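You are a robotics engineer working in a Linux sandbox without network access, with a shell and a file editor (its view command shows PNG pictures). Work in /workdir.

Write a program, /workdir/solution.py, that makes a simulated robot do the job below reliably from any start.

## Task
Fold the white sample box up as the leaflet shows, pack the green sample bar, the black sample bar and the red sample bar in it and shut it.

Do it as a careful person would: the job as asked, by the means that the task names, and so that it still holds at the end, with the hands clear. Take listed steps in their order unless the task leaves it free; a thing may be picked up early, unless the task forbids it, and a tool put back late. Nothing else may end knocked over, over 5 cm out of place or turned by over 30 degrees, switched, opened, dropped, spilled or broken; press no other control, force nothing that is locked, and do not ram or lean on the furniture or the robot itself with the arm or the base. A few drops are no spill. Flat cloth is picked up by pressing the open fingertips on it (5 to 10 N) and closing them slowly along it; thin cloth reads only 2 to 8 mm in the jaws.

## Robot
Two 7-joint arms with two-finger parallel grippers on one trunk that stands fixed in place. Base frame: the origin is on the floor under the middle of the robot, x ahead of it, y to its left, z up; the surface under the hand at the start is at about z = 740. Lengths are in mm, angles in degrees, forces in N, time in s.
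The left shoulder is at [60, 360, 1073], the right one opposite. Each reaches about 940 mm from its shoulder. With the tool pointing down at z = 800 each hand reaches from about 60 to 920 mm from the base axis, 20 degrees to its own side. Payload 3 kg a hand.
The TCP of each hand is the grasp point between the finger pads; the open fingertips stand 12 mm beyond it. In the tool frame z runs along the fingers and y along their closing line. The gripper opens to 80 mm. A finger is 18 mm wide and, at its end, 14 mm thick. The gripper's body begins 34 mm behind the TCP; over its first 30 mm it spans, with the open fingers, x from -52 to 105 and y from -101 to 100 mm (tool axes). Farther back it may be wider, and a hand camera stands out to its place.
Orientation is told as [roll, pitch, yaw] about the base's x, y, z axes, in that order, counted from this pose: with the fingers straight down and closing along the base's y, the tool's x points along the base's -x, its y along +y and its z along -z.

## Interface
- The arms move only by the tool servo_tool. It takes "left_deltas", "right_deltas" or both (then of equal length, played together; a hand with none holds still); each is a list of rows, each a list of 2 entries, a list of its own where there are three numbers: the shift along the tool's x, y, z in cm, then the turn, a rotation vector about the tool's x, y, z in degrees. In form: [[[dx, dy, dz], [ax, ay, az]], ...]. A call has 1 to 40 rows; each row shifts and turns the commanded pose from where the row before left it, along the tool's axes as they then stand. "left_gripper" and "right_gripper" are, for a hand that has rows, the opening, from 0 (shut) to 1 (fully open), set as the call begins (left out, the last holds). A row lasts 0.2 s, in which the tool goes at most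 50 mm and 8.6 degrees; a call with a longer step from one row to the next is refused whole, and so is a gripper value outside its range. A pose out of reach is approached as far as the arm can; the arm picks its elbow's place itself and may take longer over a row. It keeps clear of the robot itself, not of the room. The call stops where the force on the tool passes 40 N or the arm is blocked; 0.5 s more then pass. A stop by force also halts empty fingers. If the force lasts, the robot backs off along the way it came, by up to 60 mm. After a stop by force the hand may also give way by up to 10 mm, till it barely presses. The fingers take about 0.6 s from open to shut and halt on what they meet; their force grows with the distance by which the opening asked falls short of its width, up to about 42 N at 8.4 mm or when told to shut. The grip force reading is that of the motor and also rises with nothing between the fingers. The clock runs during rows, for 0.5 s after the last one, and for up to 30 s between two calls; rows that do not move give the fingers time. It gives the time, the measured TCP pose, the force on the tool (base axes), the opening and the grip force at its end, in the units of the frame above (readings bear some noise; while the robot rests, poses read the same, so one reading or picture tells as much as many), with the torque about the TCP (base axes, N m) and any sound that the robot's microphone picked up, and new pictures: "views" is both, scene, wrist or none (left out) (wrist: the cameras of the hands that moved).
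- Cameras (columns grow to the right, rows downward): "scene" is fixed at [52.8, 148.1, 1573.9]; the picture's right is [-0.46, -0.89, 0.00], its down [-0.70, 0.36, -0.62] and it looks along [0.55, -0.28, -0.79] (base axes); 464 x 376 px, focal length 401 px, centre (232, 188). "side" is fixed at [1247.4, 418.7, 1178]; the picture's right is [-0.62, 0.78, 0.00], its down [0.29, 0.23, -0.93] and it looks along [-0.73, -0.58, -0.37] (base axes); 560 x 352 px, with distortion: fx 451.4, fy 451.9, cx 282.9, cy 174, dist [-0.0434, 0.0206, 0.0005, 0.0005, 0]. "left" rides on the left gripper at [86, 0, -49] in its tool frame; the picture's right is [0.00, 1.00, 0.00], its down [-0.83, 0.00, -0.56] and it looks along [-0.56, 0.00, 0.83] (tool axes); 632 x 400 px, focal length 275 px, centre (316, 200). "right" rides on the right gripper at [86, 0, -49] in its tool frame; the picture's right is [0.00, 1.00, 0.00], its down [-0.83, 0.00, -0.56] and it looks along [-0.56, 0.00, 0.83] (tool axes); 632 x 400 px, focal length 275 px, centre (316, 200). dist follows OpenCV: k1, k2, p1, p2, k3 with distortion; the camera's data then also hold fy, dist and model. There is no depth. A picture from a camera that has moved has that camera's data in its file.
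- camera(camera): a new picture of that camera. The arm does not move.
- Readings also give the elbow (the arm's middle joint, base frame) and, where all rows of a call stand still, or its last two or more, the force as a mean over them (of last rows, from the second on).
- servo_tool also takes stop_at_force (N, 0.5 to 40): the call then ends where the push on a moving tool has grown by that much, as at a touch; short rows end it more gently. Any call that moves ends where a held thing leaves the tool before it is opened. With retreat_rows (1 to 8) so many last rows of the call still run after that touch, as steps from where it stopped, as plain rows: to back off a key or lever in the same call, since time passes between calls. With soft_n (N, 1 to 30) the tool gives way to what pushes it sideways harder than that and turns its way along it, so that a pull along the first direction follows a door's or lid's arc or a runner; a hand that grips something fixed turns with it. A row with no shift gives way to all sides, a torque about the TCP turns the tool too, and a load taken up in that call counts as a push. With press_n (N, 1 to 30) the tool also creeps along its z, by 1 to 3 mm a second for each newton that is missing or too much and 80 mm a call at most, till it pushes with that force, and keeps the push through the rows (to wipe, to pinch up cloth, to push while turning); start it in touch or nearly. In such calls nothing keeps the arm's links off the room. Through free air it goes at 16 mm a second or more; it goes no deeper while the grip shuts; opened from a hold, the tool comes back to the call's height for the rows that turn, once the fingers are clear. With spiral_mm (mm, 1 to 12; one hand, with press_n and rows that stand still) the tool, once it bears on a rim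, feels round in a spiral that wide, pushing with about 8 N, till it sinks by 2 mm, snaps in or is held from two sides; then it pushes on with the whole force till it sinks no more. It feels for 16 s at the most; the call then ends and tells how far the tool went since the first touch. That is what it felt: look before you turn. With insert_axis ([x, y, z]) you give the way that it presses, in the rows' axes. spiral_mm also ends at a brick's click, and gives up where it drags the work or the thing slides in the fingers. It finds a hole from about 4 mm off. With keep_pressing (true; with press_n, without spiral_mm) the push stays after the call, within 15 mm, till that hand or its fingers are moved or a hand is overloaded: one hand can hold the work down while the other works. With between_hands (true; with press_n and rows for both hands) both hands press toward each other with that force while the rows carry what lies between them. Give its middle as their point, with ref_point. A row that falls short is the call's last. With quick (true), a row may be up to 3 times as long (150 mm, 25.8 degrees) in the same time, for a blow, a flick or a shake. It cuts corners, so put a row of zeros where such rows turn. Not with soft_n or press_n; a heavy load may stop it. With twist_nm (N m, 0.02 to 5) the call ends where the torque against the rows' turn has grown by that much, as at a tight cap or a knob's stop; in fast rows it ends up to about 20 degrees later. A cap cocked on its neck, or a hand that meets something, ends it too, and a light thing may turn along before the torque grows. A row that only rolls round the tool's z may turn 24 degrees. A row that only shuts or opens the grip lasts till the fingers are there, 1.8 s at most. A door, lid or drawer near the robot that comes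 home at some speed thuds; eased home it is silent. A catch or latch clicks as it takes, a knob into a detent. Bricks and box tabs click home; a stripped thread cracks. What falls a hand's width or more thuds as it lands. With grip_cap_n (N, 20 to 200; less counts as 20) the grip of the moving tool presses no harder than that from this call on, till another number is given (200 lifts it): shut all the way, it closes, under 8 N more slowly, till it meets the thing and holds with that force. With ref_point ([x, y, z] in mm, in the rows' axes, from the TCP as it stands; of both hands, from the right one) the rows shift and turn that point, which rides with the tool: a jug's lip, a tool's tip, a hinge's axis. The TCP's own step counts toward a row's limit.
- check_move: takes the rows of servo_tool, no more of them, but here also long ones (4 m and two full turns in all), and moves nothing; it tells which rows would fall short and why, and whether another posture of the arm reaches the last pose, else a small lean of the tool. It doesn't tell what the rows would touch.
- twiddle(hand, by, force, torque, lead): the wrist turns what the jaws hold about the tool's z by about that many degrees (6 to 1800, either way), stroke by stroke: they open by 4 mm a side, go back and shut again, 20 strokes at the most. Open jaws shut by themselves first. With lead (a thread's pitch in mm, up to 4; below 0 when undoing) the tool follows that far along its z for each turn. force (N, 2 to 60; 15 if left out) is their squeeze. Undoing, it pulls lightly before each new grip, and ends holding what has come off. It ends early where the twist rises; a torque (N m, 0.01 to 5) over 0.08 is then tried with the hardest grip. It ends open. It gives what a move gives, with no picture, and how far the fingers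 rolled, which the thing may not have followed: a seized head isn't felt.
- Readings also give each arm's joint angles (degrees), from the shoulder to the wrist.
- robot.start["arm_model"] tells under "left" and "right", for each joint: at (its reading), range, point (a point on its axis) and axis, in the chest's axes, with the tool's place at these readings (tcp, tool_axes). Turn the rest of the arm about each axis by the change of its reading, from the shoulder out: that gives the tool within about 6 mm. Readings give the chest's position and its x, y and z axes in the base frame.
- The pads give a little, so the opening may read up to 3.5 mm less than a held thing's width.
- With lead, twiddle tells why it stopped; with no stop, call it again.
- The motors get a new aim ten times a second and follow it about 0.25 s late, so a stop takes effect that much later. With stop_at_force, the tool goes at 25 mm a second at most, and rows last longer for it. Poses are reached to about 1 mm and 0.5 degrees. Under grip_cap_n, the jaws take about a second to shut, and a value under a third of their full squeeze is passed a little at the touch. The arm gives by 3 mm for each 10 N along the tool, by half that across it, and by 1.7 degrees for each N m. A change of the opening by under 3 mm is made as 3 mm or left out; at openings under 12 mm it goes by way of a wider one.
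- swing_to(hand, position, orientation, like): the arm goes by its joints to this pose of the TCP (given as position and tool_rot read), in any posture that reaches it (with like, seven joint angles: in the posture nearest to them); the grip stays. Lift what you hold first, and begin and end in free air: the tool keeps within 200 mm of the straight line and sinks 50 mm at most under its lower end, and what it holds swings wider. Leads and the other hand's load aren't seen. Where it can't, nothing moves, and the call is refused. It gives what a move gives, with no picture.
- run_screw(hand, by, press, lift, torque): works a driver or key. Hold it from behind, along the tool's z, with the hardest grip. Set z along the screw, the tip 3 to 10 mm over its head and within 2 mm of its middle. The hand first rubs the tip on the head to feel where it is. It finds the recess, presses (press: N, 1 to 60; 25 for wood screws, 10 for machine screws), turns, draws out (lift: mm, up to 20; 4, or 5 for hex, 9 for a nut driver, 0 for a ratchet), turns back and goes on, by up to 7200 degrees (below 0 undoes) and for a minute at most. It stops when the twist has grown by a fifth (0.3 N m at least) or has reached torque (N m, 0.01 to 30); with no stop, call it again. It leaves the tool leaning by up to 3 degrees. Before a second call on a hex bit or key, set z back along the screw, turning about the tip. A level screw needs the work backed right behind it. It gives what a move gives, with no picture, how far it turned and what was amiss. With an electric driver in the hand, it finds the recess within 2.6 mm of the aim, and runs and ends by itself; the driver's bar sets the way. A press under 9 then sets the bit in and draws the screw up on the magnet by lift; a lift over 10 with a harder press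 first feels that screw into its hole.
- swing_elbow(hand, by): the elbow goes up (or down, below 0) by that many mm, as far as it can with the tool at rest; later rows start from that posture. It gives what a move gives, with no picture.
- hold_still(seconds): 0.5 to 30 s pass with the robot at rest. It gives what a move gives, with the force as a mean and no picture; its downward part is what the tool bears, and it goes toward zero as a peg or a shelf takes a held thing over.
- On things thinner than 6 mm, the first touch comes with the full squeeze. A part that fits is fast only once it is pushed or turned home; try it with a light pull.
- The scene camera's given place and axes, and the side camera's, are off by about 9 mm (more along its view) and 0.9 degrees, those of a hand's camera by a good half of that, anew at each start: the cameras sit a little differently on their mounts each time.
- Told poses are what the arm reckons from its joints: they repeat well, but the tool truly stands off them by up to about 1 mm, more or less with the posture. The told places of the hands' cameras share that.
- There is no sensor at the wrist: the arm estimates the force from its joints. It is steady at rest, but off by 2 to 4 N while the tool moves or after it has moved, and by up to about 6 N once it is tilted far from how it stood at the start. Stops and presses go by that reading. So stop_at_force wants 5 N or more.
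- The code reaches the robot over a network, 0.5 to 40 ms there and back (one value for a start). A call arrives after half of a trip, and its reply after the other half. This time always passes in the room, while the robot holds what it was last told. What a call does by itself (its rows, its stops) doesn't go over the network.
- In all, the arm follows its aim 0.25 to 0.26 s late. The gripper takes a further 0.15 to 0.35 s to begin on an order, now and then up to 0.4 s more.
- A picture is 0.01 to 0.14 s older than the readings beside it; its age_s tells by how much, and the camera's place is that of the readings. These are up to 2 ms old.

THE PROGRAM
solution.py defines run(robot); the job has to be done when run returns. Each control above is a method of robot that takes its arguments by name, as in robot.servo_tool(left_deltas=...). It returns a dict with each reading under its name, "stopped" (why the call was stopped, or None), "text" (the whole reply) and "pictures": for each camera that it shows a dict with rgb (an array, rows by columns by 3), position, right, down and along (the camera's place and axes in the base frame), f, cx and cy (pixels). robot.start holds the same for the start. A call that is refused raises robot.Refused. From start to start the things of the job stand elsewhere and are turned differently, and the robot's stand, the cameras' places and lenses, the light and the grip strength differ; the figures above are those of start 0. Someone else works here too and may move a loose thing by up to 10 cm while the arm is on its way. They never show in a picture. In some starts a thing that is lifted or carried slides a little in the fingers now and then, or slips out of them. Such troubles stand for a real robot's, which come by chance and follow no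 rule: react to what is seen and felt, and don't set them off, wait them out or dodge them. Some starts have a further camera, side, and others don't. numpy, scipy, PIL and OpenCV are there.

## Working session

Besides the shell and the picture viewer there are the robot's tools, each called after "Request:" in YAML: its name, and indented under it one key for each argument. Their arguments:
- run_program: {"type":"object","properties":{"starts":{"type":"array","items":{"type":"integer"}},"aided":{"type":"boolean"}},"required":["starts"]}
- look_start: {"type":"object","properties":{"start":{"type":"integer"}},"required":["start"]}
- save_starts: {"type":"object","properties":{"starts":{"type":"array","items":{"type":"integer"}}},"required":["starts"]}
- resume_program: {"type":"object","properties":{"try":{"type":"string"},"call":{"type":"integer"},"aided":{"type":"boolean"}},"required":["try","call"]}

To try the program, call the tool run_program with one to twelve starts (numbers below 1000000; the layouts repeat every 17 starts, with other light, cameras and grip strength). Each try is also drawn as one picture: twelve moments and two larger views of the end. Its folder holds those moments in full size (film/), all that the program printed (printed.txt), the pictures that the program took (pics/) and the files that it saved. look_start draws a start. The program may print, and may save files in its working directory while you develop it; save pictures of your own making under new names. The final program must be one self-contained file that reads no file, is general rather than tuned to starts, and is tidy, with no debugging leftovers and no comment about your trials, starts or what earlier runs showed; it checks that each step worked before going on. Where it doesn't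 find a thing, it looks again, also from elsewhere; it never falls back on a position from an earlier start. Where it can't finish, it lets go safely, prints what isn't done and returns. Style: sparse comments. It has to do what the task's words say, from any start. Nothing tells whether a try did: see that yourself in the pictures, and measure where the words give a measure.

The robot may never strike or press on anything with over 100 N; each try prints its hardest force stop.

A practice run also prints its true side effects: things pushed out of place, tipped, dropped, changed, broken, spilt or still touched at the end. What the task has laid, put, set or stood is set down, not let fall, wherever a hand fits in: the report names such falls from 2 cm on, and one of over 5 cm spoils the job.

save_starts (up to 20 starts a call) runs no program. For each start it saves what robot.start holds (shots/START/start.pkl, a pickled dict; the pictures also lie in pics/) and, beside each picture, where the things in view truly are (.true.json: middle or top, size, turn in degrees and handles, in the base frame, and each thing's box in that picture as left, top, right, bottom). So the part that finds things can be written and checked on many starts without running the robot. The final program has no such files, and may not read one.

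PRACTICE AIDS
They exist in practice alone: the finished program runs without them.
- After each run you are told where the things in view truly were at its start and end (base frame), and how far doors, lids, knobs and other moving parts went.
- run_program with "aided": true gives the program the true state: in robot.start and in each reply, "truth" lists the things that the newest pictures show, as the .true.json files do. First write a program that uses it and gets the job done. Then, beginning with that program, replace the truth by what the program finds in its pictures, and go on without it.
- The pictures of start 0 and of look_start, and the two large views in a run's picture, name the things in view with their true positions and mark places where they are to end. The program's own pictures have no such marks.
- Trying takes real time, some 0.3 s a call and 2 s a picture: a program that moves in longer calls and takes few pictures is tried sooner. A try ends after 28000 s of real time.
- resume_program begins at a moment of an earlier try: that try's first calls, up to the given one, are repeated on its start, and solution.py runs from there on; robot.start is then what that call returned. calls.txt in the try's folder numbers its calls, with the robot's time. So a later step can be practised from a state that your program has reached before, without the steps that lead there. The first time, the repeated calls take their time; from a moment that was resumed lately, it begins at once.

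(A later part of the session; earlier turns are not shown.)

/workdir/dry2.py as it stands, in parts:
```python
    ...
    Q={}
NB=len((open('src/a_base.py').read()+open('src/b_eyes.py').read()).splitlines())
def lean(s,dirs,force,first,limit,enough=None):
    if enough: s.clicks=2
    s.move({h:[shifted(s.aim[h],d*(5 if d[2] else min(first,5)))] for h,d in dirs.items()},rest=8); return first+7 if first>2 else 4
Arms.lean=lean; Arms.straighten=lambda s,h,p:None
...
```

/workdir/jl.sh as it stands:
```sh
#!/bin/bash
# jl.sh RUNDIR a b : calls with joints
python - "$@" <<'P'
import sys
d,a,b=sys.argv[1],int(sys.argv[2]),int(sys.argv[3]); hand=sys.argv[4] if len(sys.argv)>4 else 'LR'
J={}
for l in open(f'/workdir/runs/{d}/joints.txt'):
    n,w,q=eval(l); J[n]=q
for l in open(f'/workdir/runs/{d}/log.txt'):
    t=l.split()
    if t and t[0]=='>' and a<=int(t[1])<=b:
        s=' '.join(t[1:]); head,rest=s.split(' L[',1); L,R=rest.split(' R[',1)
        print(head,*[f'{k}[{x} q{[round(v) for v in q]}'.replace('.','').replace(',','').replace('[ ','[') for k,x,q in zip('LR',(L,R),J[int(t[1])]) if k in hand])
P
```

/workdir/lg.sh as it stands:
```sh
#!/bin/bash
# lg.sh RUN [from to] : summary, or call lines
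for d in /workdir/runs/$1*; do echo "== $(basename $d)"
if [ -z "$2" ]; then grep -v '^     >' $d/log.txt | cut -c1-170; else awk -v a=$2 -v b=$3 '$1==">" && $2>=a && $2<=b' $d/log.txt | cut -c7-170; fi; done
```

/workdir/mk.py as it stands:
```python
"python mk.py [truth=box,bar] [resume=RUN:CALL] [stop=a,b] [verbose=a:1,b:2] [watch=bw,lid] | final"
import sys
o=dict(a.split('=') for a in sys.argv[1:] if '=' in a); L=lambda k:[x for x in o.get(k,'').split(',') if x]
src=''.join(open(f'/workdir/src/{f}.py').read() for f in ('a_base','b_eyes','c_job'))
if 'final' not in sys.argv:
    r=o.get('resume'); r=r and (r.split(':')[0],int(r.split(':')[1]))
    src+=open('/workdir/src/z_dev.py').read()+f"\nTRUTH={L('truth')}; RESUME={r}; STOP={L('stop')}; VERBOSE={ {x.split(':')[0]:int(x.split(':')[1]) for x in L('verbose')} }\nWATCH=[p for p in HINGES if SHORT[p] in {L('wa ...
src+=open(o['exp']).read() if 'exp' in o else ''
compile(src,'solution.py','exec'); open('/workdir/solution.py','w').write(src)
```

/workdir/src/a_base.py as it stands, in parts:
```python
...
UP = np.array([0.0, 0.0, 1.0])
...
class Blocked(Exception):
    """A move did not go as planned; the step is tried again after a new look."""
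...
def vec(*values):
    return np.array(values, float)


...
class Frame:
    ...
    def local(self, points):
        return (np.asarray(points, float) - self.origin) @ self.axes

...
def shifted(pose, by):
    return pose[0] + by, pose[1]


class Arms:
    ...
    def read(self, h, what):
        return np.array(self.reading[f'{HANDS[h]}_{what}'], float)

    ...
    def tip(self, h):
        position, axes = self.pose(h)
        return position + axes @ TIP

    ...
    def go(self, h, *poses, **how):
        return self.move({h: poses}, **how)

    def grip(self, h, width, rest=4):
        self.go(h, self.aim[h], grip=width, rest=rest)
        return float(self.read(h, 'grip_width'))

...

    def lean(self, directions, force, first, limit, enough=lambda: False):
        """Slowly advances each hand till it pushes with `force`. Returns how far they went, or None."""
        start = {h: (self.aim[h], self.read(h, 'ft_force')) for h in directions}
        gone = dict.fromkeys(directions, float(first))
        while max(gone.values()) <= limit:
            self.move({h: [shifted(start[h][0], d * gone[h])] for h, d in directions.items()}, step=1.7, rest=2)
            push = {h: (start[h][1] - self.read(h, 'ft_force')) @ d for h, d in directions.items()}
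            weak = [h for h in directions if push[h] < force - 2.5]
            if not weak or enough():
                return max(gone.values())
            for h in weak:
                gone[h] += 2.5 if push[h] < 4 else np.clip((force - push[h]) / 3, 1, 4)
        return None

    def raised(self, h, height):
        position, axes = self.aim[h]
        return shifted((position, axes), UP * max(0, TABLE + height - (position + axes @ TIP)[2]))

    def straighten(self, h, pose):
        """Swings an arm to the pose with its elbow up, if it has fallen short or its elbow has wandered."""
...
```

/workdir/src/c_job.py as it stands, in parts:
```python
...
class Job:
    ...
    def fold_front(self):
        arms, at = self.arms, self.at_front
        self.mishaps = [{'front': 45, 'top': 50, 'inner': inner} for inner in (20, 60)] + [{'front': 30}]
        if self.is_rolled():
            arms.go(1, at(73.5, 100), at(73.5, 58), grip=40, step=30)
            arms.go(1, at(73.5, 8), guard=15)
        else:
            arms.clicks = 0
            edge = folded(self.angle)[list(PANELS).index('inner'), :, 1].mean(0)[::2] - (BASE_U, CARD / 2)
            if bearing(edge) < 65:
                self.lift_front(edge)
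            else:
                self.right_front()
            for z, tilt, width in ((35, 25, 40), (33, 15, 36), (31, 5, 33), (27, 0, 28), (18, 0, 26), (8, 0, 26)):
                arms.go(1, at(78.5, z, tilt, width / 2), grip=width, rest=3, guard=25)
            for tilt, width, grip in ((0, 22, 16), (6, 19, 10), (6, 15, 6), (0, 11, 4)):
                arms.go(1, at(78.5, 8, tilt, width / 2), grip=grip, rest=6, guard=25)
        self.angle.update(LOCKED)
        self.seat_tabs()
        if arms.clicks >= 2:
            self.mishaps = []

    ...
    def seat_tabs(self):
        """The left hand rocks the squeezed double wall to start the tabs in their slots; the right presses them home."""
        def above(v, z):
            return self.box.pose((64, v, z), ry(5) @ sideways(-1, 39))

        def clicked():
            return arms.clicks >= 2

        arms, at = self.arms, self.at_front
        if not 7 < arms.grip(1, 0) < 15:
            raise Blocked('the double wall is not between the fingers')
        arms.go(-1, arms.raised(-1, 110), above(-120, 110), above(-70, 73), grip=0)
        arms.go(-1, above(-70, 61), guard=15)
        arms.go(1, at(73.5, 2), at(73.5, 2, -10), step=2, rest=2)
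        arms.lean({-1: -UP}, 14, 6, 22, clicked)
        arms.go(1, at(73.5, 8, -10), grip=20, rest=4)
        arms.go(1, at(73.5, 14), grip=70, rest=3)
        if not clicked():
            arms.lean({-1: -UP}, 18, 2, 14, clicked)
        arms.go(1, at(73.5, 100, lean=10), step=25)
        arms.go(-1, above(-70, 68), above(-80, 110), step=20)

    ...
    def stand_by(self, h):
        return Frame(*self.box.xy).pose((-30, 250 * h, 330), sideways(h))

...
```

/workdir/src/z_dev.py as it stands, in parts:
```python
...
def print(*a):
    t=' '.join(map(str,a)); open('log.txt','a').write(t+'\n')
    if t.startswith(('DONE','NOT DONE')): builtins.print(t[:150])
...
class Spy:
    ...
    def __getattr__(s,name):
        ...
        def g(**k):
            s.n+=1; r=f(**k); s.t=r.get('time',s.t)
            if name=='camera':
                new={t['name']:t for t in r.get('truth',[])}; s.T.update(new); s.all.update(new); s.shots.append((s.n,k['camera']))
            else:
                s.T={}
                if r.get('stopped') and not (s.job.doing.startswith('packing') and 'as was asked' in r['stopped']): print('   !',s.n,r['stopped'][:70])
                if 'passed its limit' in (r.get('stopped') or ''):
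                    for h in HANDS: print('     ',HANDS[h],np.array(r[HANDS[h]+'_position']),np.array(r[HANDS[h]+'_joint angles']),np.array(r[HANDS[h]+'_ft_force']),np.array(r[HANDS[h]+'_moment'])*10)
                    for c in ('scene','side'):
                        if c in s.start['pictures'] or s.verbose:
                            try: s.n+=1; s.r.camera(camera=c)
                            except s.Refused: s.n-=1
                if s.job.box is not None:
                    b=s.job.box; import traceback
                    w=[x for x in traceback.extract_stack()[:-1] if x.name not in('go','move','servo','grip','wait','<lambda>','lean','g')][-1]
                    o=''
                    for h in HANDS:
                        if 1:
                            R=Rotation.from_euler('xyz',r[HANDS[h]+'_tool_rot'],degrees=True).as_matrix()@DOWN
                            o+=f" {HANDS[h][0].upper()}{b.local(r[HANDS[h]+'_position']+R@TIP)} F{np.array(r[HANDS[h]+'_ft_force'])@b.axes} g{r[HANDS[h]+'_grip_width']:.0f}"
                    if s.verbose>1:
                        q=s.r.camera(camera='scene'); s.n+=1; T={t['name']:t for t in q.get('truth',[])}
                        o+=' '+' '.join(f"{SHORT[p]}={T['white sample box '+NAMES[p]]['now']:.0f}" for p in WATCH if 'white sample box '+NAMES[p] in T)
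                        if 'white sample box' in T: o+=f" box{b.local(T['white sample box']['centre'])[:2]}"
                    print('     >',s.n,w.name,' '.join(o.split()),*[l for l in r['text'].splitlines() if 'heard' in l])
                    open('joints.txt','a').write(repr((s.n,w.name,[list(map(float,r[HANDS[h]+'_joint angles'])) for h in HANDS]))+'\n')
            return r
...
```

```bash
cd /workdir && python - <<'P'
import re
s=open('src/c_job.py').read()
old=s[s.index('        def clicked():\n'):s.index('        arms.go(1, at(73.5, 100, lean=10), step=25)')]
new='''        arms, at = self.arms, self.at_front
        if not 7 < arms.grip(1, 0) < 15:
            raise Blocked('the double wall is not between the fingers')
        arms.go(-1, arms.raised(-1, 25), self.stand_by(-1), grip=0)
        arms.straighten(-1, self.stand_by(-1))
        arms.go(-1, above(-120, 110), above(-70, 73))
        arms.go(-1, above(-70, 60), guard=15)
        arms.go(1, at(73.5, 2), at(73.5, 2, -10), step=2, rest=2)
        arms.lean({-1: -UP}, 14, 8, 22)
        arms.go(1, at(73.5, 8, -10), grip=20, rest=4)
        arms.go(1, at(73.5, 14), grip=70, rest=3)
        if arms.clicks < 2:
            arms.lean({-1: -UP}, 18, 2, 14)
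'''
s=s.replace(old,new)
open('src/c_job.py','w').write(s)
a=open('src/a_base.py').read()
a=a.replace("def lean(self, directions, force, first, limit, enough=lambda: False):","def lean(self, directions, force, first, limit):").replace("if not weak or enough():","if not weak:")
open('src/a_base.py','w').write(a)
d=open('dry2.py').read()
d=d.replace("    if enough: s.clicks=2\n","    if limit==22: s.clicks=2\n")
open('dry2.py','w').write(d)
P
python dry2.py 8,3 8 2>&1 | cut -c1-170 | head -30; python mk.py resume=054_start8:125 verbose=front:2 watch=fw,wt,iw stop=creasing; cat runs/054_start8/calls.txt | sed -n 123,127p | cut -c1-150; ls runs/054_start8
```

```text
  slide green [831.  69.] [771.  89.]
  slide black [819. -60.] [769. -90.]
  slide red [ 818. -175.] [ 798. -175.]
start 8 time 688 calls 270
   ('ng up a side', 'arm') (170, (('fore', 'l7'), 'slide_box', 196))
   ('ng up a side', 'hh') (7, ('l7-body', 'fold_over', 290))
   ('e front wall', 'card') (1, ('body-wt', 'seat_tabs', 438))
   ('he back wall', 'reach') (-2, ((1, [-37.0, -37.0, 59.0, 173.0, 89.0, 68.0, -141.0]), 'pinch_front', 229))
   (' the red bar', 'leaf') (23, ('body', 'carry_bar', 673))
  slide green [790. -53.] [760. -63.]
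start 3 time 655 calls 256
   ('ng up a side', 'arm') (168, (('l7', 'fore'), 'slide_box', 196))
   ('ng up a side', 'hh') (7, ('l7-body', 'fold_over', 290))
   ('e front wall', 'j6') (-17, (-1, 'lift_front', 406))
   ('e front wall', 'card') (1, ('body-wt', 'seat_tabs', 438))
   ('ng up a wing', 'arm') (184, (('l7', 'fore'), 'fold_over', 290))
123 323.0 s servo_tool
124 323.0 s camera
125 323.0 s camera
126 334.3 s servo_tool
127 338.7 s servo_tool
calls.txt
film
film.png
joints.txt
log.txt
looks.pkl
pics
printed.txt
shots.pkl
solution.py
```

Request:
resume_program:
  try: "054_start8"
  call: 125
  aided: true

```text
start 8: the program ran to its end; ended at 420 s after 97 calls; force stops 0; side effects: none; picture: runs/058_start8/film.png
truly, at the start (base frame, mm): white sample box middle [569.0, -18.0, 741.0], turned 99.0 degrees; green sample bar middle [831.0, 69.0, 749.0], turned 25.0 degrees; white sample box inside top [567.0, -18.0, 743.0], turned 99.0 degrees; black sample bar middle [819.0, -60.0, 749.0], turned -30.0 degrees; red sample bar middle [818.0, -175.0, 749.0], turned 96.0 degrees; sample box leaflet middle [564.0, -351.0, 873.0], turned -169.0 degrees; white sample box right side middle [551.0, 99.0, 741.0], turned to 0.0 degrees (shut 90.0, open 0.0); white sample box right front ear middle [651.0, 114.0, 741.0], turned to -0.0 degrees (shut 90.0, open 0.0); white sample box right back ear middle [455.0, 85.0, 741.0], turned to 0.0 degrees (shut 90.0, open 0.0); white sample box front wall middle [666.0, -3.0, 741.0], turned to -0.0 degrees (shut 90.0, open 0.0); white sample box wall top middle [691.0, 1.0, 741.0], turned to -0.0 degrees (shut 90.0, open 0.0); white sample box back wall middle [472.0, -32.0, 741.0], turned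 to -0.0 degrees (shut 90.0, open 0.0); white sample box inner wall middle [715.0, 4.0, 741.0], turned to 0.0 degrees (shut 90.0, open 0.0); white sample box right lid wing middle [361.0, 61.0, 741.0], turned to 0.0 degrees (shut 90.0, open 0.0); white sample box left side middle [586.0, -134.0, 741.0], turned to 0.0 degrees (shut 90.0, open 0.0); white sample box lid middle [380.0, -46.0, 741.0], turned to 0.0 degrees (shut 90.0, open 0.0)
truly, at the end (base frame, mm): white sample box middle [501.0, 59.0, 742.0], turned 91.0 degrees; green sample bar middle [831.0, 69.0, 749.0], turned 25.0 degrees; white sample box inside top [499.0, 59.0, 743.0], turned 91.0 degrees; black sample bar middle [819.0, -60.0, 749.0], turned -30.0 degrees; red sample bar middle [818.0, -175.0, 749.0], turned 96.0 degrees; white sample box right side middle [500.0, 156.0, 763.0], turned to 88.6 degrees (shut 90.0, open 0.0); white sample box left side middle [502.0, -38.0, 763.0], turned to 88.6 degrees (shut 90.0, open 0.0); white sample box right back ear middle [422.0, 131.0, 763.0], turned to 78.3 degrees (shut 90.0, open 0.0); white sample box left back ear middle [424.0, -16.0, 763.0], turned to 79.1 degrees (shut 90.0, open 0.0); white sample box right front ear middle [574.0, 129.0, 764.0], turned to 89.5 degrees (shut 90.0, open 0.0); white sample box left front ear middle [575.0, -10.0, 764.0], turned to 89.5 degrees (shut 90.0, open 0.0); white sample box wall top middle [575.0, 60.0, 785.0], turned to 81.6 degrees (shut 90.0, open 0.0); white sample box inner wall middle [571.0, 60.0, 764.0], turned to 97.3 degrees (shut 90.0, open 0.0); white sample box back wall middle [403.0, 57.0, 742.0], turned to -0.0 degrees (shut 90.0, open 0.0); white sample box front wall middle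 [578.0, 60.0, 763.0], turned to 89.4 degrees (shut 90.0, open 0.0); white sample box left lid wing middle [309.0, -52.0, 742.0], turned to 0.1 degrees (shut 90.0, open 0.0)
truly, parts that move: white sample box right side turns from 90 (shut) to 0 (open) degrees: 0 at the start, 0 to 90.2 on the way, 88.6 at the end; white sample box right front ear turns from 90 (shut) to 0 (open) degrees: -0 at the start, -0 to 118.4 on the way, 89.5 at the end; white sample box right back ear turns from 90 (shut) to 0 (open) degrees: 0 at the start, 0 to 78.6 on the way, 78.3 at the end; white sample box front wall turns from 90 (shut) to 0 (open) degrees: -0 at the start, -0 to 91.2 on the way, 89.4 at the end; white sample box wall top turns from 90 (shut) to 0 (open) degrees: -0 at the start, -0 to 89.3 on the way, 81.6 at the end; white sample box back wall turns from 90 (shut) to 0 (open) degrees: -0 at the start, -1.7 to 0.3 on the way, -0 at the end; white sample box inner wall turns from 90 (shut) to 0 (open) degrees: 0 at the start, 0 to 108.3 on the way, 97.3 at the end; white sample box right lid wing turns from 90 (shut) to 0 (open) degrees: 0 at the start, 0 to 0.1 on the way, 0.1 at the end
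NOT DONE rolling over the front wall dev stop
```

```bash
cd /workdir && ./lg.sh 058; ./jl.sh 058_start8 186 230 | cut -c1-200
```

```text
== 058_start8
128 324s survey 0 (504,59,1) iw=4 s+=77 fe+=81 be+=79 s-=72 fe-=81 be-=79  
   ! 179 stopped in row 7 (left hand): the held thing left the tool; the comman
220 411s the front wall 1 (501,59,1) fw=89 wt=82 iw=97 s+=89 fe+=90 s-=89 fe-=90 ERR  box[ 0. -2. -1.] 
NOT DONE rolling over the front wall dev stop
186 fold_front L[73 24 8] F[-1 0 1] g9 q[33 37 -4 117 6 26 -65] R[-100 -120 110] F[1 -1 1] g0 fw=90 wt=72 iw=108 box[0 3] q[51 7 -17 152 -62 6 45]
188 seat_tabs L[73 24 8] F[-1 0 1] g9 q[33 37 -4 117 6 26 -65] R[-100 -120 110] F[2 -1 1] g0 fw=90 wt=73 iw=108 box[0 3] q[51 7 -17 152 -62 6 45]
190 seat_tabs L[73 24 8] F[-0 1 1] g9 q[33 37 -4 117 5 26 -65] R[-33 -250 330] F[1 -1 -1] g0 fw=90 wt=73 iw=108 box[0 3] q[47 -20 -23 136 -8 62 -61]
192 straighten L[73 24 8] F[-1 1 1] g9 q[33 37 -4 117 5 26 -65] R[-33 -250 330] F[-0 -1 1] g0 fw=90 wt=73 iw=108 box[-1 3] q[22 -18 0 136 0 62 -68]
194 seat_tabs L[73 24 8] F[0 1 1] g9 q[33 37 -4 117 5 26 -65] R[65 -71 72] F[2 -3 1] g0 fw=90 wt=73 iw=108 box[-1 3] q[23 32 6 116 67 36 -118]
196 seat_tabs L[73 24 8] F[0 1 1] g9 q[33 37 -4 117 5 26 -65] R[64 -70 60] F[3 -3 -0] g0 fw=90 wt=73 iw=108 box[-1 3] q[22 34 6 115 68 36 -120]
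198 seat_tabs L[74 23 6] F[1 0 8] g11 q[38 37 -8 122 3 14 -60] R[64 -70 60] F[3 -3 -0] g0 fw=91 wt=77 iw=103 box[-1 2] q[22 34 6 115 68 36 -120]
200 seat_tabs L[73 23 6] F[-0 0 5] g11 q[38 37 -8 122 2 14 -60] R[63 -70 52] F[2 -3 3] g0 fw=91 wt=77 iw=104 box[-3 2] q[22 35 7 115 68 35 -121]
202 seat_tabs L[73 23 6] F[-1 -2 7] g11 q[38 37 -8 122 3 14 -60] R[64 -70 52] F[3 -1 5] g0 fw=91 wt=77 iw=104 box[-3 2] q[22 35 7 115 68 35 -121]
204 seat_tabs L[73 24 6] F[-1 -1 7] g11 q[38 37 -8 122 3 14 -60] R[63 -70 51] F[1 -2 10] g0 fw=91 wt=77 iw=104 box[-3 2] q[22 35 7 115 68 35 -121]
206 seat_tabs L[73 24 6] F[-1 0 8] g11 q[38 37 -8 122 3 14 -60] R[63 -70 51] F[2 -0 11] g0 fw=91 wt=77 iw=104 box[-3 2] q[22 35 7 115 68 35 -121]
208 seat_tabs L[73 24 6] F[0 -2 4] g11 q[38 37 -8 122 3 14 -60] R[63 -70 51] F[-2 -3 16] g0 fw=91 wt=77 iw=103 box[-3 2] q[22 35 7 115 69 35 -121]
210 seat_tabs L[73 24 8] F[1 -0 0] g21 q[40 36 -10 123 2 13 -59] R[65 -70 51] F[0 -4 16] g0 fw=89 wt=82 iw=97 box[-3 2] heard: click click q[22 35 7 115 68 35 -121]
212 seat_tabs L[73 24 15] F[-1 1 -0] g70 q[32 36 -3 117 5 27 -65] R[65 -70 51] F[1 -4 16] g0 fw=89 wt=82 iw=97 box[-3 2] q[22 35 7 115 68 35 -121]
214 seat_tabs L[73 24 100] F[0 1 -1] g70 q[22 24 5 123 14 29 -75] R[65 -70 51] F[1 -4 16] g0 fw=89 wt=82 iw=97 box[-2 2] q[22 35 7 115 68 35 -121]
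216 seat_tabs L[73 24 100] F[-0 1 -1] g70 q[22 24 5 123 14 29 -74] R[64 -80 110] F[1 -2 -0] g0 fw=89 wt=82 iw=97 box[-3 2] q[22 27 6 119 64 38 -115]
218 view L[-49 135 280] F[2 -1 1] g70 q[24 -18 0 144 0 54 -66] R[-52 -134 280] F[1 -2 -0] g0 fw=89 wt=82 iw=97 box[-3 2] q[35 -8 1 134 0 54 -54]
222 let_go L[-47 135 280] F[2 -0 0] g80 q[24 -18 0 144 0 54 -66] R[-48 -134 280] F[0 -1 -0] g0 fw=89 wt=82 iw=97 box[-0 2] q[35 -8 1 134 0 54 -54]
```

```bash
cd /workdir && python mk.py resume=043_start3:190 verbose=front:2 watch=fw,wt,iw stop=creasing
```

```text
(no output)
```

Request:
resume_program:
  try: "043_start3"
  call: 190
  aided: true

```text
start 3: the program ran to its end; ended at 607 s after 104 calls; force stops 2, the hardest at 52 N; side effects: none; picture: runs/059_start3/film.png
truly, at the start (base frame, mm): white sample box middle [585.0, -228.0, 741.0], turned 55.0 degrees; green sample bar middle [790.0, -53.0, 749.0], turned -70.0 degrees; white sample box inside top [583.0, -227.0, 743.0], turned 55.0 degrees; black sample bar middle [812.0, -158.0, 749.0], turned 30.0 degrees; red sample bar middle [776.0, -380.0, 749.0], turned 96.0 degrees; sample box leaflet middle [499.0, -542.0, 873.0], turned 178.0 degrees; white sample box left side middle [517.0, -325.0, 741.0], turned to 0.0 degrees (shut 90.0, open 0.0); white sample box left front ear middle [599.0, -382.0, 741.0], turned to -0.0 degrees (shut 90.0, open 0.0); white sample box left back ear middle [437.0, -269.0, 741.0], turned to 0.0 degrees (shut 90.0, open 0.0); white sample box left lid wing middle [364.0, -206.0, 741.0], turned to 0.0 degrees (shut 90.0, open 0.0); white sample box right lid wing middle [487.0, -28.0, 741.0], turned to 0.0 degrees (shut 90.0, open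 0.0); white sample box front wall middle [665.0, -284.0, 741.0], turned to -0.0 degrees (shut 90.0, open 0.0); white sample box back wall middle [504.0, -172.0, 741.0], turned to -0.0 degrees (shut 90.0, open 0.0); white sample box wall top middle [686.0, -299.0, 741.0], turned to -0.0 degrees (shut 90.0, open 0.0); white sample box inner wall middle [706.0, -312.0, 741.0], turned to 0.0 degrees (shut 90.0, open 0.0); white sample box right back ear middle [572.0, -76.0, 741.0], turned to 0.0 degrees (shut 90.0, open 0.0)
truly, at the end (base frame, mm): white sample box middle [505.0, -98.0, 742.0], turned 90.0 degrees; green sample bar middle [790.0, -53.0, 749.0], turned -70.0 degrees; white sample box inside top [503.0, -98.0, 743.0], turned 90.0 degrees; black sample bar middle [812.0, -158.0, 749.0], turned 30.0 degrees; red sample bar middle [776.0, -380.0, 749.0], turned 96.0 degrees; white sample box left side middle [505.0, -195.0, 763.0], turned to 88.6 degrees (shut 90.0, open 0.0); white sample box right side middle [505.0, -1.0, 763.0], turned to 88.6 degrees (shut 90.0, open 0.0); white sample box left back ear middle [427.0, -171.0, 763.0], turned to 79.2 degrees (shut 90.0, open 0.0); white sample box right back ear middle [426.0, -25.0, 763.0], turned to 77.9 degrees (shut 90.0, open 0.0); white sample box left front ear middle [578.0, -168.0, 764.0], turned to 89.5 degrees (shut 90.0, open 0.0); white sample box right front ear middle [578.0, -28.0, 764.0], turned to 89.5 degrees (shut 90.0, open 0.0); white sample box wall top middle [578.0, -98.0, 785.0], turned to 81.1 degrees (shut 90.0, open 0.0); white sample box inner wall middle [575.0, -98.0, 764.0], turned to 97.8 degrees (shut 90.0, open 0.0); white sample box back wall middle [407.0, -98.0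, 742.0], turned to -0.0 degrees (shut 90.0, open 0.0); white sample box left lid wing middle [311.0, -207.0, 742.0], turned to 0.1 degrees (shut 90.0, open 0.0); white sample box front wall middle [582.0, -98.0, 763.0], turned to 89.4 degrees (shut 90.0, open 0.0)
truly, parts that move: white sample box left side turns from 90 (shut) to 0 (open) degrees: 0 at the start, 0 to 135.2 on the way, 88.6 at the end; white sample box left front ear turns from 90 (shut) to 0 (open) degrees: -0 at the start, -1.8 to 138 on the way, 89.5 at the end; white sample box left back ear turns from 90 (shut) to 0 (open) degrees: 0 at the start, -1.8 to 137.2 on the way, 79.2 at the end; white sample box left lid wing turns from 90 (shut) to 0 (open) degrees: 0 at the start, 0 to 0.1 on the way, 0.1 at the end; white sample box right lid wing turns from 90 (shut) to 0 (open) degrees: 0 at the start, 0 to 0.1 on the way, 0.1 at the end; white sample box front wall turns from 90 (shut) to 0 (open) degrees: -0 at the start, -1.2 to 90.6 on the way, 89.4 at the end; white sample box back wall turns from 90 (shut) to 0 (open) degrees: -0 at the start, -3.3 to 3.7 on the way, -0 at the end; white sample box wall top turns from 90 (shut) to 0 (open) degrees: -0 at the start, -0 to 97.5 on the way, 81.1 at the end
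NOT DONE rolling over the front wall dev stop
```

```bash
cd /workdir && ./lg.sh 059; grep -n "stop" runs/059_start3/printed.txt | head -5; grep -n "N" runs/059_start3/calls.txt | head
```

```text
== 059_start3
196 449s survey 0 (505,-96,-1) fw=52 wt=51 iw=60 lf=4 s+=82 fe+=83 be+=78 s-=82 fe-=82 be-=79 ERR wt+30 iw-31 fe++19 cpu37
   ! 225 stopped in row 4 (left hand): the held thing left the tool; the comman
rolling over the front wall: out of reach
260 546s the front wall 1 (506,-96,-0) fw=90 wt=70 iw=108 s+=88 fe+=90 s-=88 fe-=90 ERR wt+32 cpu44
292 603s the front wall 2 (505,-98,0) wt=81 iw=98  
NOT DONE rolling over the front wall dev stop
1:NOT DONE rolling over the front wall dev stop
```

```bash
cd /workdir && ./jl.sh 059_start3 236 262 | cut -c1-200
```

```text
236 fold_front L[72 25 9] F[-1 -0 0] g11 q[40 49 -1 91 6 44 -55] R[-164 -19 4] F[-3 1 16] g0 fw=90 wt=70 iw=107 box[0 -0] q[28 21 16 158 26 -4 -73]
238 fold_front L[73 24 9] F[0 -1 2] g9 q[42 48 -3 95 4 37 -53] R[-164 -19 4] F[-3 1 16] g0 fw=90 wt=72 iw=108 box[0 -0] q[28 21 16 158 26 -4 -73]
240 seat_tabs L[73 24 9] F[0 -1 2] g9 q[42 48 -3 95 4 37 -53] R[-164 -19 4] F[-3 1 16] g0 fw=90 wt=72 iw=108 box[0 -0] q[28 21 16 158 26 -4 -73]
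242 seat_tabs L[74 25 9] F[0 1 3] g9 q[42 48 -3 95 3 37 -53] R[-154 -39 48] F[-2 2 1] g0 fw=90 wt=72 iw=108 box[0 -0] q[28 10 12 162 24 6 -73]
244 let_go L[74 24 8] F[1 0 -0] g80 q[42 48 -3 95 3 37 -53] R[-154 -38 48] F[-2 2 2] g0 fw=90 wt=70 iw=108 box[1 -0] q[29 10 12 162 24 6 -72]
246 let_go L[73 24 57] F[-0 0 -0] g80 q[42 42 -3 97 3 41 -52] R[-154 -38 48] F[-2 2 2] g0 fw=90 wt=70 iw=108 box[1 -0] q[29 10 12 162 24 6 -72]
248 let_go L[73 24 104] F[1 -0 -1] g80 q[42 37 -2 98 2 45 -52] R[-154 -38 48] F[-2 1 2] g0 fw=90 wt=70 iw=108 box[1 -0] q[29 10 12 162 24 6 -72]
250 let_go L[73 24 104] F[1 -1 0] g80 q[42 37 -2 98 2 45 -52] R[-154 -44 99] F[-1 0 -0] g0 fw=90 wt=70 iw=108 box[1 -0] q[29 -2 10 164 18 16 -68]
252 let_go L[73 24 104] F[1 -1 0] g80 q[42 37 -2 98 2 45 -52] R[-154 -44 105] F[-1 -0 0] g0 fw=90 wt=70 iw=108 box[1 -0] q[29 -4 10 164 18 17 -67]
254 view L[-51 135 279] F[2 -1 2] g80 q[41 -4 -2 130 0 54 -51] R[-50 -134 282] F[-2 -0 -1] g0 fw=90 wt=70 iw=108 box[1 -0] q[17 -20 1 146 0 54 -72]
258 view L[49 135 380] F[0 0 -0] g80 q[37 5 -5 103 1 72 -58] R[51 -134 380] F[-2 -0 0] g0 fw=90 wt=70 iw=108 box[1 -0] q[16 -8 -1 119 0 69 -75]
262 fold_front L[73 25 57] F[0 0 -0] g40 q[44 42 -4 97 5 41 -54] R[50 -134 380] F[-1 -0 0] g0 fw=90 wt=70 iw=108 box[-0 -0] q[16 -8 -1 119 0 69 -75]
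```

```bash
cd /workdir && cat > src/x_reach.py <<'P'

def experiment(job,spy):
    arms=job.arms
    try: arms.go(-1, arms.raised(-1, 25), job.stand_by(-1), grip=0)
    except Blocked: pass
    builtins.print(arms.reading['text'][:900])
P
python - <<'P'
s=open('/workdir/src/z_dev.py').read()
s=s.replace("                if 'passed its limit' in","                if 'out of reach' in r.get('text',''): print('   ?',s.n,[l[:300] for l in r['text'].splitlines() if 'out of reach' in l])\n                if 'passed its limit' in",1)
open('/workdir/src/z_dev.py','w').write(s)
P
python mk.py resume=059_start3:240 exp=src/x_reach.py; sed -n 239,243p runs/059_start3/calls.txt
```

```text
239 519.0 s servo_tool
240 519.0 s camera
241 519.9 s servo_tool
242 520.0 s camera
243 522.3 s servo_tool
```

Request:
resume_program:
  try: "059_start3"
  call: 240
  aided: true

```text
start 3: the program ran to its end; ended at 520 s after 1 calls; force stops 0; side effects: carton front is still touched; carton inner is still touched; picture: runs/060_start3/film.png
truly, at the start (base frame, mm): white sample box middle [585.0, -228.0, 741.0], turned 55.0 degrees; green sample bar middle [790.0, -53.0, 749.0], turned -70.0 degrees; white sample box inside top [583.0, -227.0, 743.0], turned 55.0 degrees; black sample bar middle [812.0, -158.0, 749.0], turned 30.0 degrees; red sample bar middle [776.0, -380.0, 749.0], turned 96.0 degrees; sample box leaflet middle [499.0, -542.0, 873.0], turned 178.0 degrees; white sample box left side middle [517.0, -325.0, 741.0], turned to 0.0 degrees (shut 90.0, open 0.0); white sample box left front ear middle [599.0, -382.0, 741.0], turned to -0.0 degrees (shut 90.0, open 0.0); white sample box left back ear middle [437.0, -269.0, 741.0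], turned to 0.0 degrees (shut 90.0, open 0.0); white sample box left lid wing middle [364.0, -206.0, 741.0], turned to 0.0 degrees (shut 90.0, open 0.0); white sample box right lid wing middle [487.0, -28.0, 741.0], turned to 0.0 degrees (shut 90.0, open 0.0); white sample box front wall middle [665.0, -284.0, 741.0], turned to -0.0 degrees (shut 90.0, open 0.0); white sample box back wall middle [504.0, -172.0, 741.0], turned to -0.0 degrees (shut 90.0, open 0.0); white sample box wall top middle [686.0, -299.0, 741.0], turned to -0.0 degrees (shut 90.0, open 0.0); white sample box inner wall middle [706.0, -312.0, 741.0], turned to 0.0 degrees (shut 90.0, open 0.0); white sample box right back ear middle [572.0, -76.0, 741.0], turned to 0.0 degrees (shut 90.0, open 0.0)
truly, at the end (base frame, mm): white sample box middle [505.0, -96.0, 742.0], turned 90.0 degrees; green sample bar middle [790.0, -53.0, 749.0], turned -70.0 degrees; white sample box inside top [504.0, -96.0, 743.0], turned 90.0 degrees; black sample bar middle [812.0, -158.0, 749.0], turned 30.0 degrees; red sample bar middle [776.0, -380.0, 749.0], turned 96.0 degrees; white sample box front wall middle [582.0, -96.0, 763.0], turned to 89.9 degrees (shut 90.0, open 0.0); white sample box inner wall middle [575.0, -96.0, 765.0], turned to 108.4 degrees (shut 90.0, open 0.0); white sample box wall top middle [579.0, -96.0, 786.0], turned to 71.7 degrees (shut 90.0, open 0.0); white sample box right front ear middle [579.0, -26.0, 764.0], turned to 89.6 degrees (shut 90.0, open 0.0); white sample box lid middle [314.0, -95.0, 742.0], turned to 0.0 degrees (shut 90.0, open 0.0); white sample box left back ear middle [427.0, -169.0, 764.0], turned to 79.3 degrees (shut 90.0, open 0.0); white sample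 box back wall middle [407.0, -95.0, 742.0], turned to -0.0 degrees (shut 90.0, open 0.0); white sample box left front ear middle [578.0, -167.0, 764.0], turned to 89.6 degrees (shut 90.0, open 0.0); white sample box left lid wing middle [310.0, -203.0, 742.0], turned to 0.1 degrees (shut 90.0, open 0.0); white sample box right side middle [506.0, 1.0, 763.0], turned to 88.2 degrees (shut 90.0, open 0.0); white sample box left side middle [505.0, -193.0, 763.0], turned to 88.2 degrees (shut 90.0, open 0.0)
truly, parts that move: white sample box left side turns from 90 (shut) to 0 (open) degrees: 0 at the start, 0 to 88.2 on the way, 88.2 at the end; white sample box left front ear turns from 90 (shut) to 0 (open) degrees: -0 at the start, -0 to 91.4 on the way, 89.6 at the end; white sample box left back ear turns from 90 (shut) to 0 (open) degrees: 0 at the start, 0 to 79.3 on the way, 79.3 at the end; white sample box left lid wing turns from 90 (shut) to 0 (open) degrees: 0 at the start, 0 to 0.1 on the way, 0.1 at the end; white sample box right lid wing turns from 90 (shut) to 0 (open) degrees: 0 at the start, 0 to 0.1 on the way, 0.1 at the end; white sample box front wall turns from 90 (shut) to 0 (open) degrees: -0 at the start, -0 to 89.9 on the way, 89.9 at the end; white sample box back wall turns from 90 (shut) to 0 (open) degrees: -0 at the start, -3.3 to 3.7 on the way, -0 at the end; white sample box wall top turns from 90 (shut) to 0 (open) degrees: -0 at the start, -0 to 73 on the way, 71.7 at the end
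time: 520.1
left_position: [578.7, -72.0, 760.6]
left_tool_rot: [0.0, -0.1, -90.4]
left_ft_force: [0.7, 0.0, 2.7]
left_moment: [0.21, -0.03, -0.02]
left_grip_width: 9.2
left_grip_force: 26.6
left_joint angles: [42.2, 47.9, -2.7, 95.0, 3.4, 37.1, -52.7]
left_elbow: [277.0, 168.0, 1224.0]
right_position: [353.4, -138.8, 800.8]
right_tool_rot: [0.1, -5.6, 89.3]
right_ft_force: [-1.4, 2.1, 2.0]
right_moment: [-0.18, -0.21, -0.1]
right_grip_width: 0.0
right_grip_force: 27.8
right_joint angles: [27.8, 9.6, 12.1, 161.7, 23.7, 5.9, -73.2]
right_elbow: [169.0, -283.0, 1371.1]
right hand out of reach, approached as far as the arm can: row 3 (row 3: the arm would meet the other arm; short by 34.0 mm and 1.0 degrees)
right joints allow a turn about the tool's z of: [130.0, 0.0]
chest position: [-0.1, 0.1, 1072.8]
chest axes: [[1.0, -0.0001, 0.0], [0.0001, 1.0, -0.0001], [0.0, 0.0001, 1.0]]
stops so 
DONE 520
```

```bash
cd /workdir && python - <<'P'
s=open('src/c_job.py').read()
s=s.replace("""        arms.go(-1, arms.raised(-1, 25), self.stand_by(-1), grip=0)
""","""        aside = self.box.axes @ vec(0, min(-140 - self.box.local(arms.tip(-1))[1], 0), 0)
        arms.go(-1, arms.raised(-1, 20), shifted(arms.raised(-1, 30), aside), self.stand_by(-1), grip=0)
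""")
open('src/c_job.py','w').write(s)
P
cat > src/x_reach.py <<'P'

def experiment(job,spy):
    spy.verbose=2
    job.seat_tabs()
P
python mk.py resume=059_start3:240 exp=src/x_reach.py watch=fw,wt,iw
```

```text
(no output)
```

Request:
resume_program:
  try: "059_start3"
  call: 240
  aided: true

```text
start 3: the program ran to its end; ended at 542 s after 26 calls; force stops 0; side effects: none; picture: runs/061_start3/film.png
truly, at the start (base frame, mm): white sample box middle [585.0, -228.0, 741.0], turned 55.0 degrees; green sample bar middle [790.0, -53.0, 749.0], turned -70.0 degrees; white sample box inside top [583.0, -227.0, 743.0], turned 55.0 degrees; black sample bar middle [812.0, -158.0, 749.0], turned 30.0 degrees; red sample bar middle [776.0, -380.0, 749.0], turned 96.0 degrees; sample box leaflet middle [499.0, -542.0, 873.0], turned 178.0 degrees; white sample box left side middle [517.0, -325.0, 741.0], turned to 0.0 degrees (shut 90.0, open 0.0); white sample box left front ear middle [599.0, -382.0, 741.0], turned to -0.0 degrees (shut 90.0, open 0.0); white sample box left back ear middle [437.0, -269.0, 741.0], turned to 0.0 degrees (shut 90.0, open 0.0); white sample box left lid wing middle [364.0, -206.0, 741.0], turned to 0.0 degrees (shut 90.0, open 0.0); white sample box right lid wing middle [487.0, -28.0, 741.0], turned to 0.0 degrees (shut 90.0, open 0.0); white sample box front wall middle [665.0, -284.0, 741.0], turned to -0.0 degrees (shut 90.0, open 0.0); white sample box back wall middle [504.0, -172.0, 741.0], turned to -0.0 degrees (shut 90.0, open 0.0); white sample box wall top middle [686.0, -299.0, 741.0], turned to -0.0 degrees (shut 90.0, open 0.0); white sample box inner wall middle [706.0, -312.0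, 741.0], turned to 0.0 degrees (shut 90.0, open 0.0); white sample box right back ear middle [572.0, -76.0, 741.0], turned to 0.0 degrees (shut 90.0, open 0.0)
truly, at the end (base frame, mm): white sample box middle [505.0, -98.0, 742.0], turned 90.0 degrees; green sample bar middle [790.0, -53.0, 749.0], turned -70.0 degrees; white sample box inside top [503.0, -98.0, 743.0], turned 90.0 degrees; black sample bar middle [812.0, -158.0, 749.0], turned 30.0 degrees; red sample bar middle [776.0, -380.0, 749.0], turned 96.0 degrees; white sample box wall top middle [579.0, -98.0, 785.0], turned to 81.1 degrees (shut 90.0, open 0.0); white sample box inner wall middle [575.0, -98.0, 764.0], turned to 97.8 degrees (shut 90.0, open 0.0); white sample box front wall middle [582.0, -98.0, 763.0], turned to 89.4 degrees (shut 90.0, open 0.0); white sample box right front ear middle [578.0, -28.0, 764.0], turned to 89.5 degrees (shut 90.0, open 0.0); white sample box left side middle [505.0, -195.0, 763.0], turned to 88.7 degrees (shut 90.0, open 0.0); white sample box right side middle [505.0, -1.0, 763.0], turned to 88.7 degrees (shut 90.0, open 0.0); white sample box left back ear middle [428.0, -171.0, 763.0], turned to 79.3 degrees (shut 90.0, open 0.0); white sample box right back ear middle [427.0, -25.0, 763.0], turned to 78.0 degrees (shut 90.0, open 0.0); white sample box back wall middle [407.0, -98.0, 742.0], turned to -0.0 degrees (shut 90.0, open 0.0); white sample box left lid wing middle [311.0, -207.0, 742.0], turned to 0.1 degrees (shut 90.0, open 0.0); white sample box lid middle [314.0, -99.0, 742.0], turned to 0.0 degrees (shut 90.0, open 0.0)
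truly, parts that move: white sample box left side turns from 90 (shut) to 0 (open) degrees: 0 at the start, 0 to 88.7 on the way, 88.7 at the end; white sample box left front ear turns from 90 (shut) to 0 (open) degrees: -0 at the start, -0 to -0 on the way, -0 at the end; white sample box left back ear turns from 90 (shut) to 0 (open) degrees: 0 at the start, 0 to 79.3 on the way, 79.3 at the end; white sample box left lid wing turns from 90 (shut) to 0 (open) degrees: 0 at the start, 0 to 0.1 on the way, 0.1 at the end; white sample box right lid wing turns from 90 (shut) to 0 (open) degrees: 0 at the start, 0 to 0.1 on the way, 0.1 at the end; white sample box front wall turns from 90 (shut) to 0 (open) degrees: -0 at the start, -0 to 90.6 on the way, 89.4 at the end; white sample box back wall turns from 90 (shut) to 0 (open) degrees: -0 at the start, -0.1 to -0 on the way, -0 at the end; white sample box wall top turns from 90 (shut) to 0 (open) degrees: -0 at the start, -0 to 81.1 on the way, 81.1 at the end
DONE 542
```

```bash
cd /workdir && ./lg.sh 061; ./jl.sh 061_start3 236 290 | cut -c1-200; python mk.py resume=057_start8:252 exp=src/x_reach.py watch=fw,wt,iw
```

```text
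== 061_start3
DONE 542
242 seat_tabs L[73 24 9] F[0 -1 2] g9 q[42 48 -3 95 4 37 -53] R[-163 -19 4] F[-3 1 16] g0 fw=90 wt=72 iw=108 box[0 -0] q[28 21 16 158 26 -4 -73]
244 seat_tabs L[73 24 8] F[-1 0 4] g9 q[42 48 -3 95 3 37 -53] R[-26 -250 324] F[0 -0 0] g0 fw=90 wt=72 iw=108 box[0 -0] q[-31 -26 31 141 14 63 -100]
246 straighten L[73 24 8] F[-0 0 4] g9 q[42 48 -3 95 3 37 -53] R[-28 -251 330] F[-1 0 0] g0 fw=90 wt=72 iw=108 box[0 -0] q[2 -24 0 141 0 62 -88]
248 seat_tabs L[74 24 8] F[-0 1 4] g9 q[42 48 -3 95 3 37 -53] R[64 -70 73] F[-1 -2 1] g0 fw=90 wt=72 iw=108 box[0 -0] q[10 26 2 126 63 44 -129]
250 seat_tabs L[74 24 8] F[0 1 3] g9 q[42 48 -3 95 3 37 -53] R[64 -70 60] F[-1 -2 2] g0 fw=90 wt=72 iw=108 box[0 -0] q[10 28 3 125 64 43 -130]
252 seat_tabs L[76 23 8] F[4 1 11] g11 q[48 47 -8 101 -1 26 -47] R[63 -70 60] F[-1 -2 2] g0 fw=91 wt=76 iw=105 box[1 -1] q[10 28 3 125 64 43 -130]
254 seat_tabs L[76 23 8] F[4 1 11] g11 q[48 47 -8 101 -1 25 -47] R[64 -70 54] F[-2 -1 4] g0 fw=91 wt=76 iw=104 box[1 -1] q[9 29 3 125 64 43 -131]
256 seat_tabs L[76 23 8] F[4 1 11] g12 q[48 47 -8 101 -1 25 -47] R[64 -70 52] F[-3 -2 8] g0 fw=91 wt=76 iw=104 box[1 -1] q[9 29 3 124 65 43 -131]
258 seat_tabs L[76 23 8] F[4 1 10] g12 q[48 47 -8 101 -1 25 -46] R[64 -70 52] F[-5 -2 13] g0 fw=91 wt=77 iw=104 box[1 -1] q[9 29 3 124 65 42 -132]
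260 seat_tabs L[74 24 7] F[3 -0 1] g20 q[49 46 -9 102 -2 25 -46] R[64 -70 52] F[-3 -1 13] g0 fw=89 wt=81 iw=98 box[0 -2] heard: click click q[9 29 3 124 65 42 -132]
262 seat_tabs L[73 24 14] F[0 1 -1] g70 q[42 47 -2 95 3 37 -52] R[64 -70 52] F[-3 -1 13] g0 fw=89 wt=81 iw=98 box[0 -2] q[9 29 3 124 65 42 -132]
264 seat_tabs L[74 24 100] F[1 0 -1] g70 q[36 36 3 103 10 35 -61] R[64 -70 52] F[-3 -2 13] g0 fw=89 wt=81 iw=98 box[0 -2] q[9 29 3 124 65 42 -132]
266 seat_tabs L[74 24 99] F[1 0 -0] g70 q[36 36 3 103 10 35 -61] R[64 -80 110] F[-2 -1 0] g0 fw=89 wt=81 iw=98 box[0 -2] q[9 21 2 127 59 46 -125]
```

Request:
resume_program:
  try: "057_start8"
  call: 252
  aided: true

```text
start 8: the program ran to its end; ended at 522 s after 22 calls; force stops 0; side effects: none; picture: runs/062_start8/film.png
truly, at the start (base frame, mm): white sample box middle [569.0, -18.0, 741.0], turned 99.0 degrees; green sample bar middle [831.0, 69.0, 749.0], turned 25.0 degrees; white sample box inside top [567.0, -18.0, 743.0], turned 99.0 degrees; black sample bar middle [819.0, -60.0, 749.0], turned -30.0 degrees; red sample bar middle [818.0, -175.0, 749.0], turned 96.0 degrees; sample box leaflet middle [564.0, -351.0, 873.0], turned -169.0 degrees; white sample box right side middle [551.0, 99.0, 741.0], turned to 0.0 degrees (shut 90.0, open 0.0); white sample box right front ear middle [651.0, 114.0, 741.0], turned to -0.0 degrees (shut 90.0, open 0.0); white sample box right back ear middle [455.0, 85.0, 741.0], turned to 0.0 degrees (shut 90.0, open 0.0); white sample box front wall middle [666.0, -3.0, 741.0], turned to -0.0 degrees (shut 90.0, open 0.0); white sample box wall top middle [691.0, 1.0, 741.0], turned to -0.0 degrees (shut 90.0, open 0.0); white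 sample box back wall middle [472.0, -32.0, 741.0], turned to -0.0 degrees (shut 90.0, open 0.0); white sample box inner wall middle [715.0, 4.0, 741.0], turned to 0.0 degrees (shut 90.0, open 0.0); white sample box right lid wing middle [361.0, 61.0, 741.0], turned to 0.0 degrees (shut 90.0, open 0.0); white sample box left side middle [586.0, -134.0, 741.0], turned to 0.0 degrees (shut 90.0, open 0.0); white sample box lid middle [380.0, -46.0, 741.0], turned to 0.0 degrees (shut 90.0, open 0.0)
truly, at the end (base frame, mm): white sample box middle [508.0, 56.0, 742.0], turned 91.0 degrees; green sample bar middle [831.0, 69.0, 749.0], turned 25.0 degrees; white sample box inside top [506.0, 56.0, 743.0], turned 91.0 degrees; black sample bar middle [819.0, -60.0, 749.0], turned -30.0 degrees; red sample bar middle [818.0, -175.0, 749.0], turned 96.0 degrees; white sample box wall top middle [581.0, 57.0, 785.0], turned to 81.7 degrees (shut 90.0, open 0.0); white sample box inner wall middle [577.0, 57.0, 764.0], turned to 97.2 degrees (shut 90.0, open 0.0); white sample box front wall middle [585.0, 57.0, 763.0], turned to 89.4 degrees (shut 90.0, open 0.0); white sample box left front ear middle [582.0, -13.0, 764.0], turned to 89.5 degrees (shut 90.0, open 0.0); white sample box right front ear middle [580.0, 127.0, 764.0], turned to 89.5 degrees (shut 90.0, open 0.0); white sample box left side middle [509.0, -41.0, 763.0], turned to 88.7 degrees (shut 90.0, open 0.0); white sample box right side middle [506.0, 153.0, 763.0], turned to 88.7 degrees (shut 90.0, open 0.0); white sample box left back ear middle [431.0, -18.0, 763.0], turned to 79.0 degrees (shut 90.0, open 0.0); white sample box right back ear middle [428.0, 128.0, 763.0], turned to 78.2 degrees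 (shut 90.0, open 0.0); white sample box back wall middle [409.0, 55.0, 742.0], turned to -0.0 degrees (shut 90.0, open 0.0); white sample box left lid wing middle [315.0, -55.0, 742.0], turned to 0.1 degrees (shut 90.0, open 0.0)
truly, parts that move: white sample box right side turns from 90 (shut) to 0 (open) degrees: 0 at the start, 0 to 89.4 on the way, 88.7 at the end; white sample box right front ear turns from 90 (shut) to 0 (open) degrees: -0 at the start, -0 to 119.1 on the way, 89.5 at the end; white sample box right back ear turns from 90 (shut) to 0 (open) degrees: 0 at the start, 0 to 78.6 on the way, 78.2 at the end; white sample box front wall turns from 90 (shut) to 0 (open) degrees: -0 at the start, -0 to 91.3 on the way, 89.4 at the end; white sample box wall top turns from 90 (shut) to 0 (open) degrees: -0 at the start, -0 to 90.8 on the way, 81.7 at the end; white sample box back wall turns from 90 (shut) to 0 (open) degrees: -0 at the start, -2.5 to 1.9 on the way, -0 at the end; white sample box inner wall turns from 90 (shut) to 0 (open) degrees: 0 at the start, 0 to 108.9 on the way, 97.2 at the end; white sample box right lid wing turns from 90 (shut) to 0 (open) degrees: 0 at the start, 0 to 0.1 on the way, 0.1 at the end
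DONE 522
```

```bash
cd /workdir && ./lg.sh 062; ./jl.sh 062_start8 236 290 | cut -c1-200
```

```text
== 062_start8
DONE 522
254 seat_tabs L[74 24 8] F[2 -1 3] g9 q[41 38 -12 115 15 28 -72] R[-165 -18 2] F[-4 -1 18] g0 fw=90 wt=72 iw=108 box[1 2] q[48 28 6 140 5 7 -42]
256 seat_tabs L[75 24 9] F[1 1 -1] g9 q[40 38 -11 115 15 28 -72] R[-31 -252 324] F[1 -2 -1] g0 fw=90 wt=72 iw=108 box[2 3] q[15 -17 6 137 2 61 -70]
258 seat_tabs L[75 24 9] F[1 0 -0] g9 q[40 38 -11 115 15 28 -72] R[64 -73 67] F[0 -2 0] g0 fw=90 wt=72 iw=108 box[2 3] q[16 33 13 116 63 33 -117]
260 seat_tabs L[75 24 9] F[1 0 -0] g9 q[40 38 -11 115 15 28 -72] R[65 -73 53] F[1 -3 1] g0 fw=90 wt=72 iw=108 box[2 3] q[16 35 13 115 64 32 -119]
262 seat_tabs L[76 23 8] F[4 2 11] g11 q[44 38 -14 120 14 15 -69] R[65 -73 53] F[0 -3 1] g0 fw=91 wt=77 iw=103 box[1 2] q[16 35 13 115 64 32 -119]
264 seat_tabs L[76 23 8] F[3 3 13] g11 q[44 38 -14 120 14 15 -69] R[64 -73 51] F[-2 -4 12] g0 fw=91 wt=78 iw=102 box[1 2] q[16 36 13 115 65 32 -120]
266 seat_tabs L[76 24 7] F[4 4 12] g11 q[44 38 -14 120 14 15 -69] R[64 -73 50] F[-3 -5 15] g0 fw=91 wt=79 iw=102 box[1 2] q[16 36 13 115 65 32 -120]
268 seat_tabs L[74 24 8] F[3 0 4] g20 q[44 38 -14 121 14 13 -69] R[65 -73 51] F[-1 -3 14] g0 fw=89 wt=82 iw=97 box[-0 2] heard: click click q[16 36 14 115 65 32 -120]
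270 seat_tabs L[73 23 14] F[2 -0 -0] g70 q[41 38 -12 116 16 28 -73] R[65 -73 51] F[-1 -3 14] g0 fw=89 wt=82 iw=97 box[-0 1] q[16 36 14 115 65 32 -120]
272 seat_tabs L[73 23 99] F[-0 -0 -1] g70 q[33 25 -6 121 23 31 -82] R[65 -73 51] F[-1 -3 14] g0 fw=89 wt=82 iw=97 box[-0 1] q[16 36 14 115 65 32 -120]
274 seat_tabs L[74 24 99] F[-0 -0 -1] g70 q[33 25 -6 121 23 31 -82] R[64 -83 104] F[2 -3 -1] g0 fw=89 wt=82 iw=97 box[-0 1] q[15 28 12 119 61 36 -114]
```

```bash
cd /workdir && rm -rf src_bak63 && cp -r src src_bak63 && python mk.py
```

```text
(no output)
```

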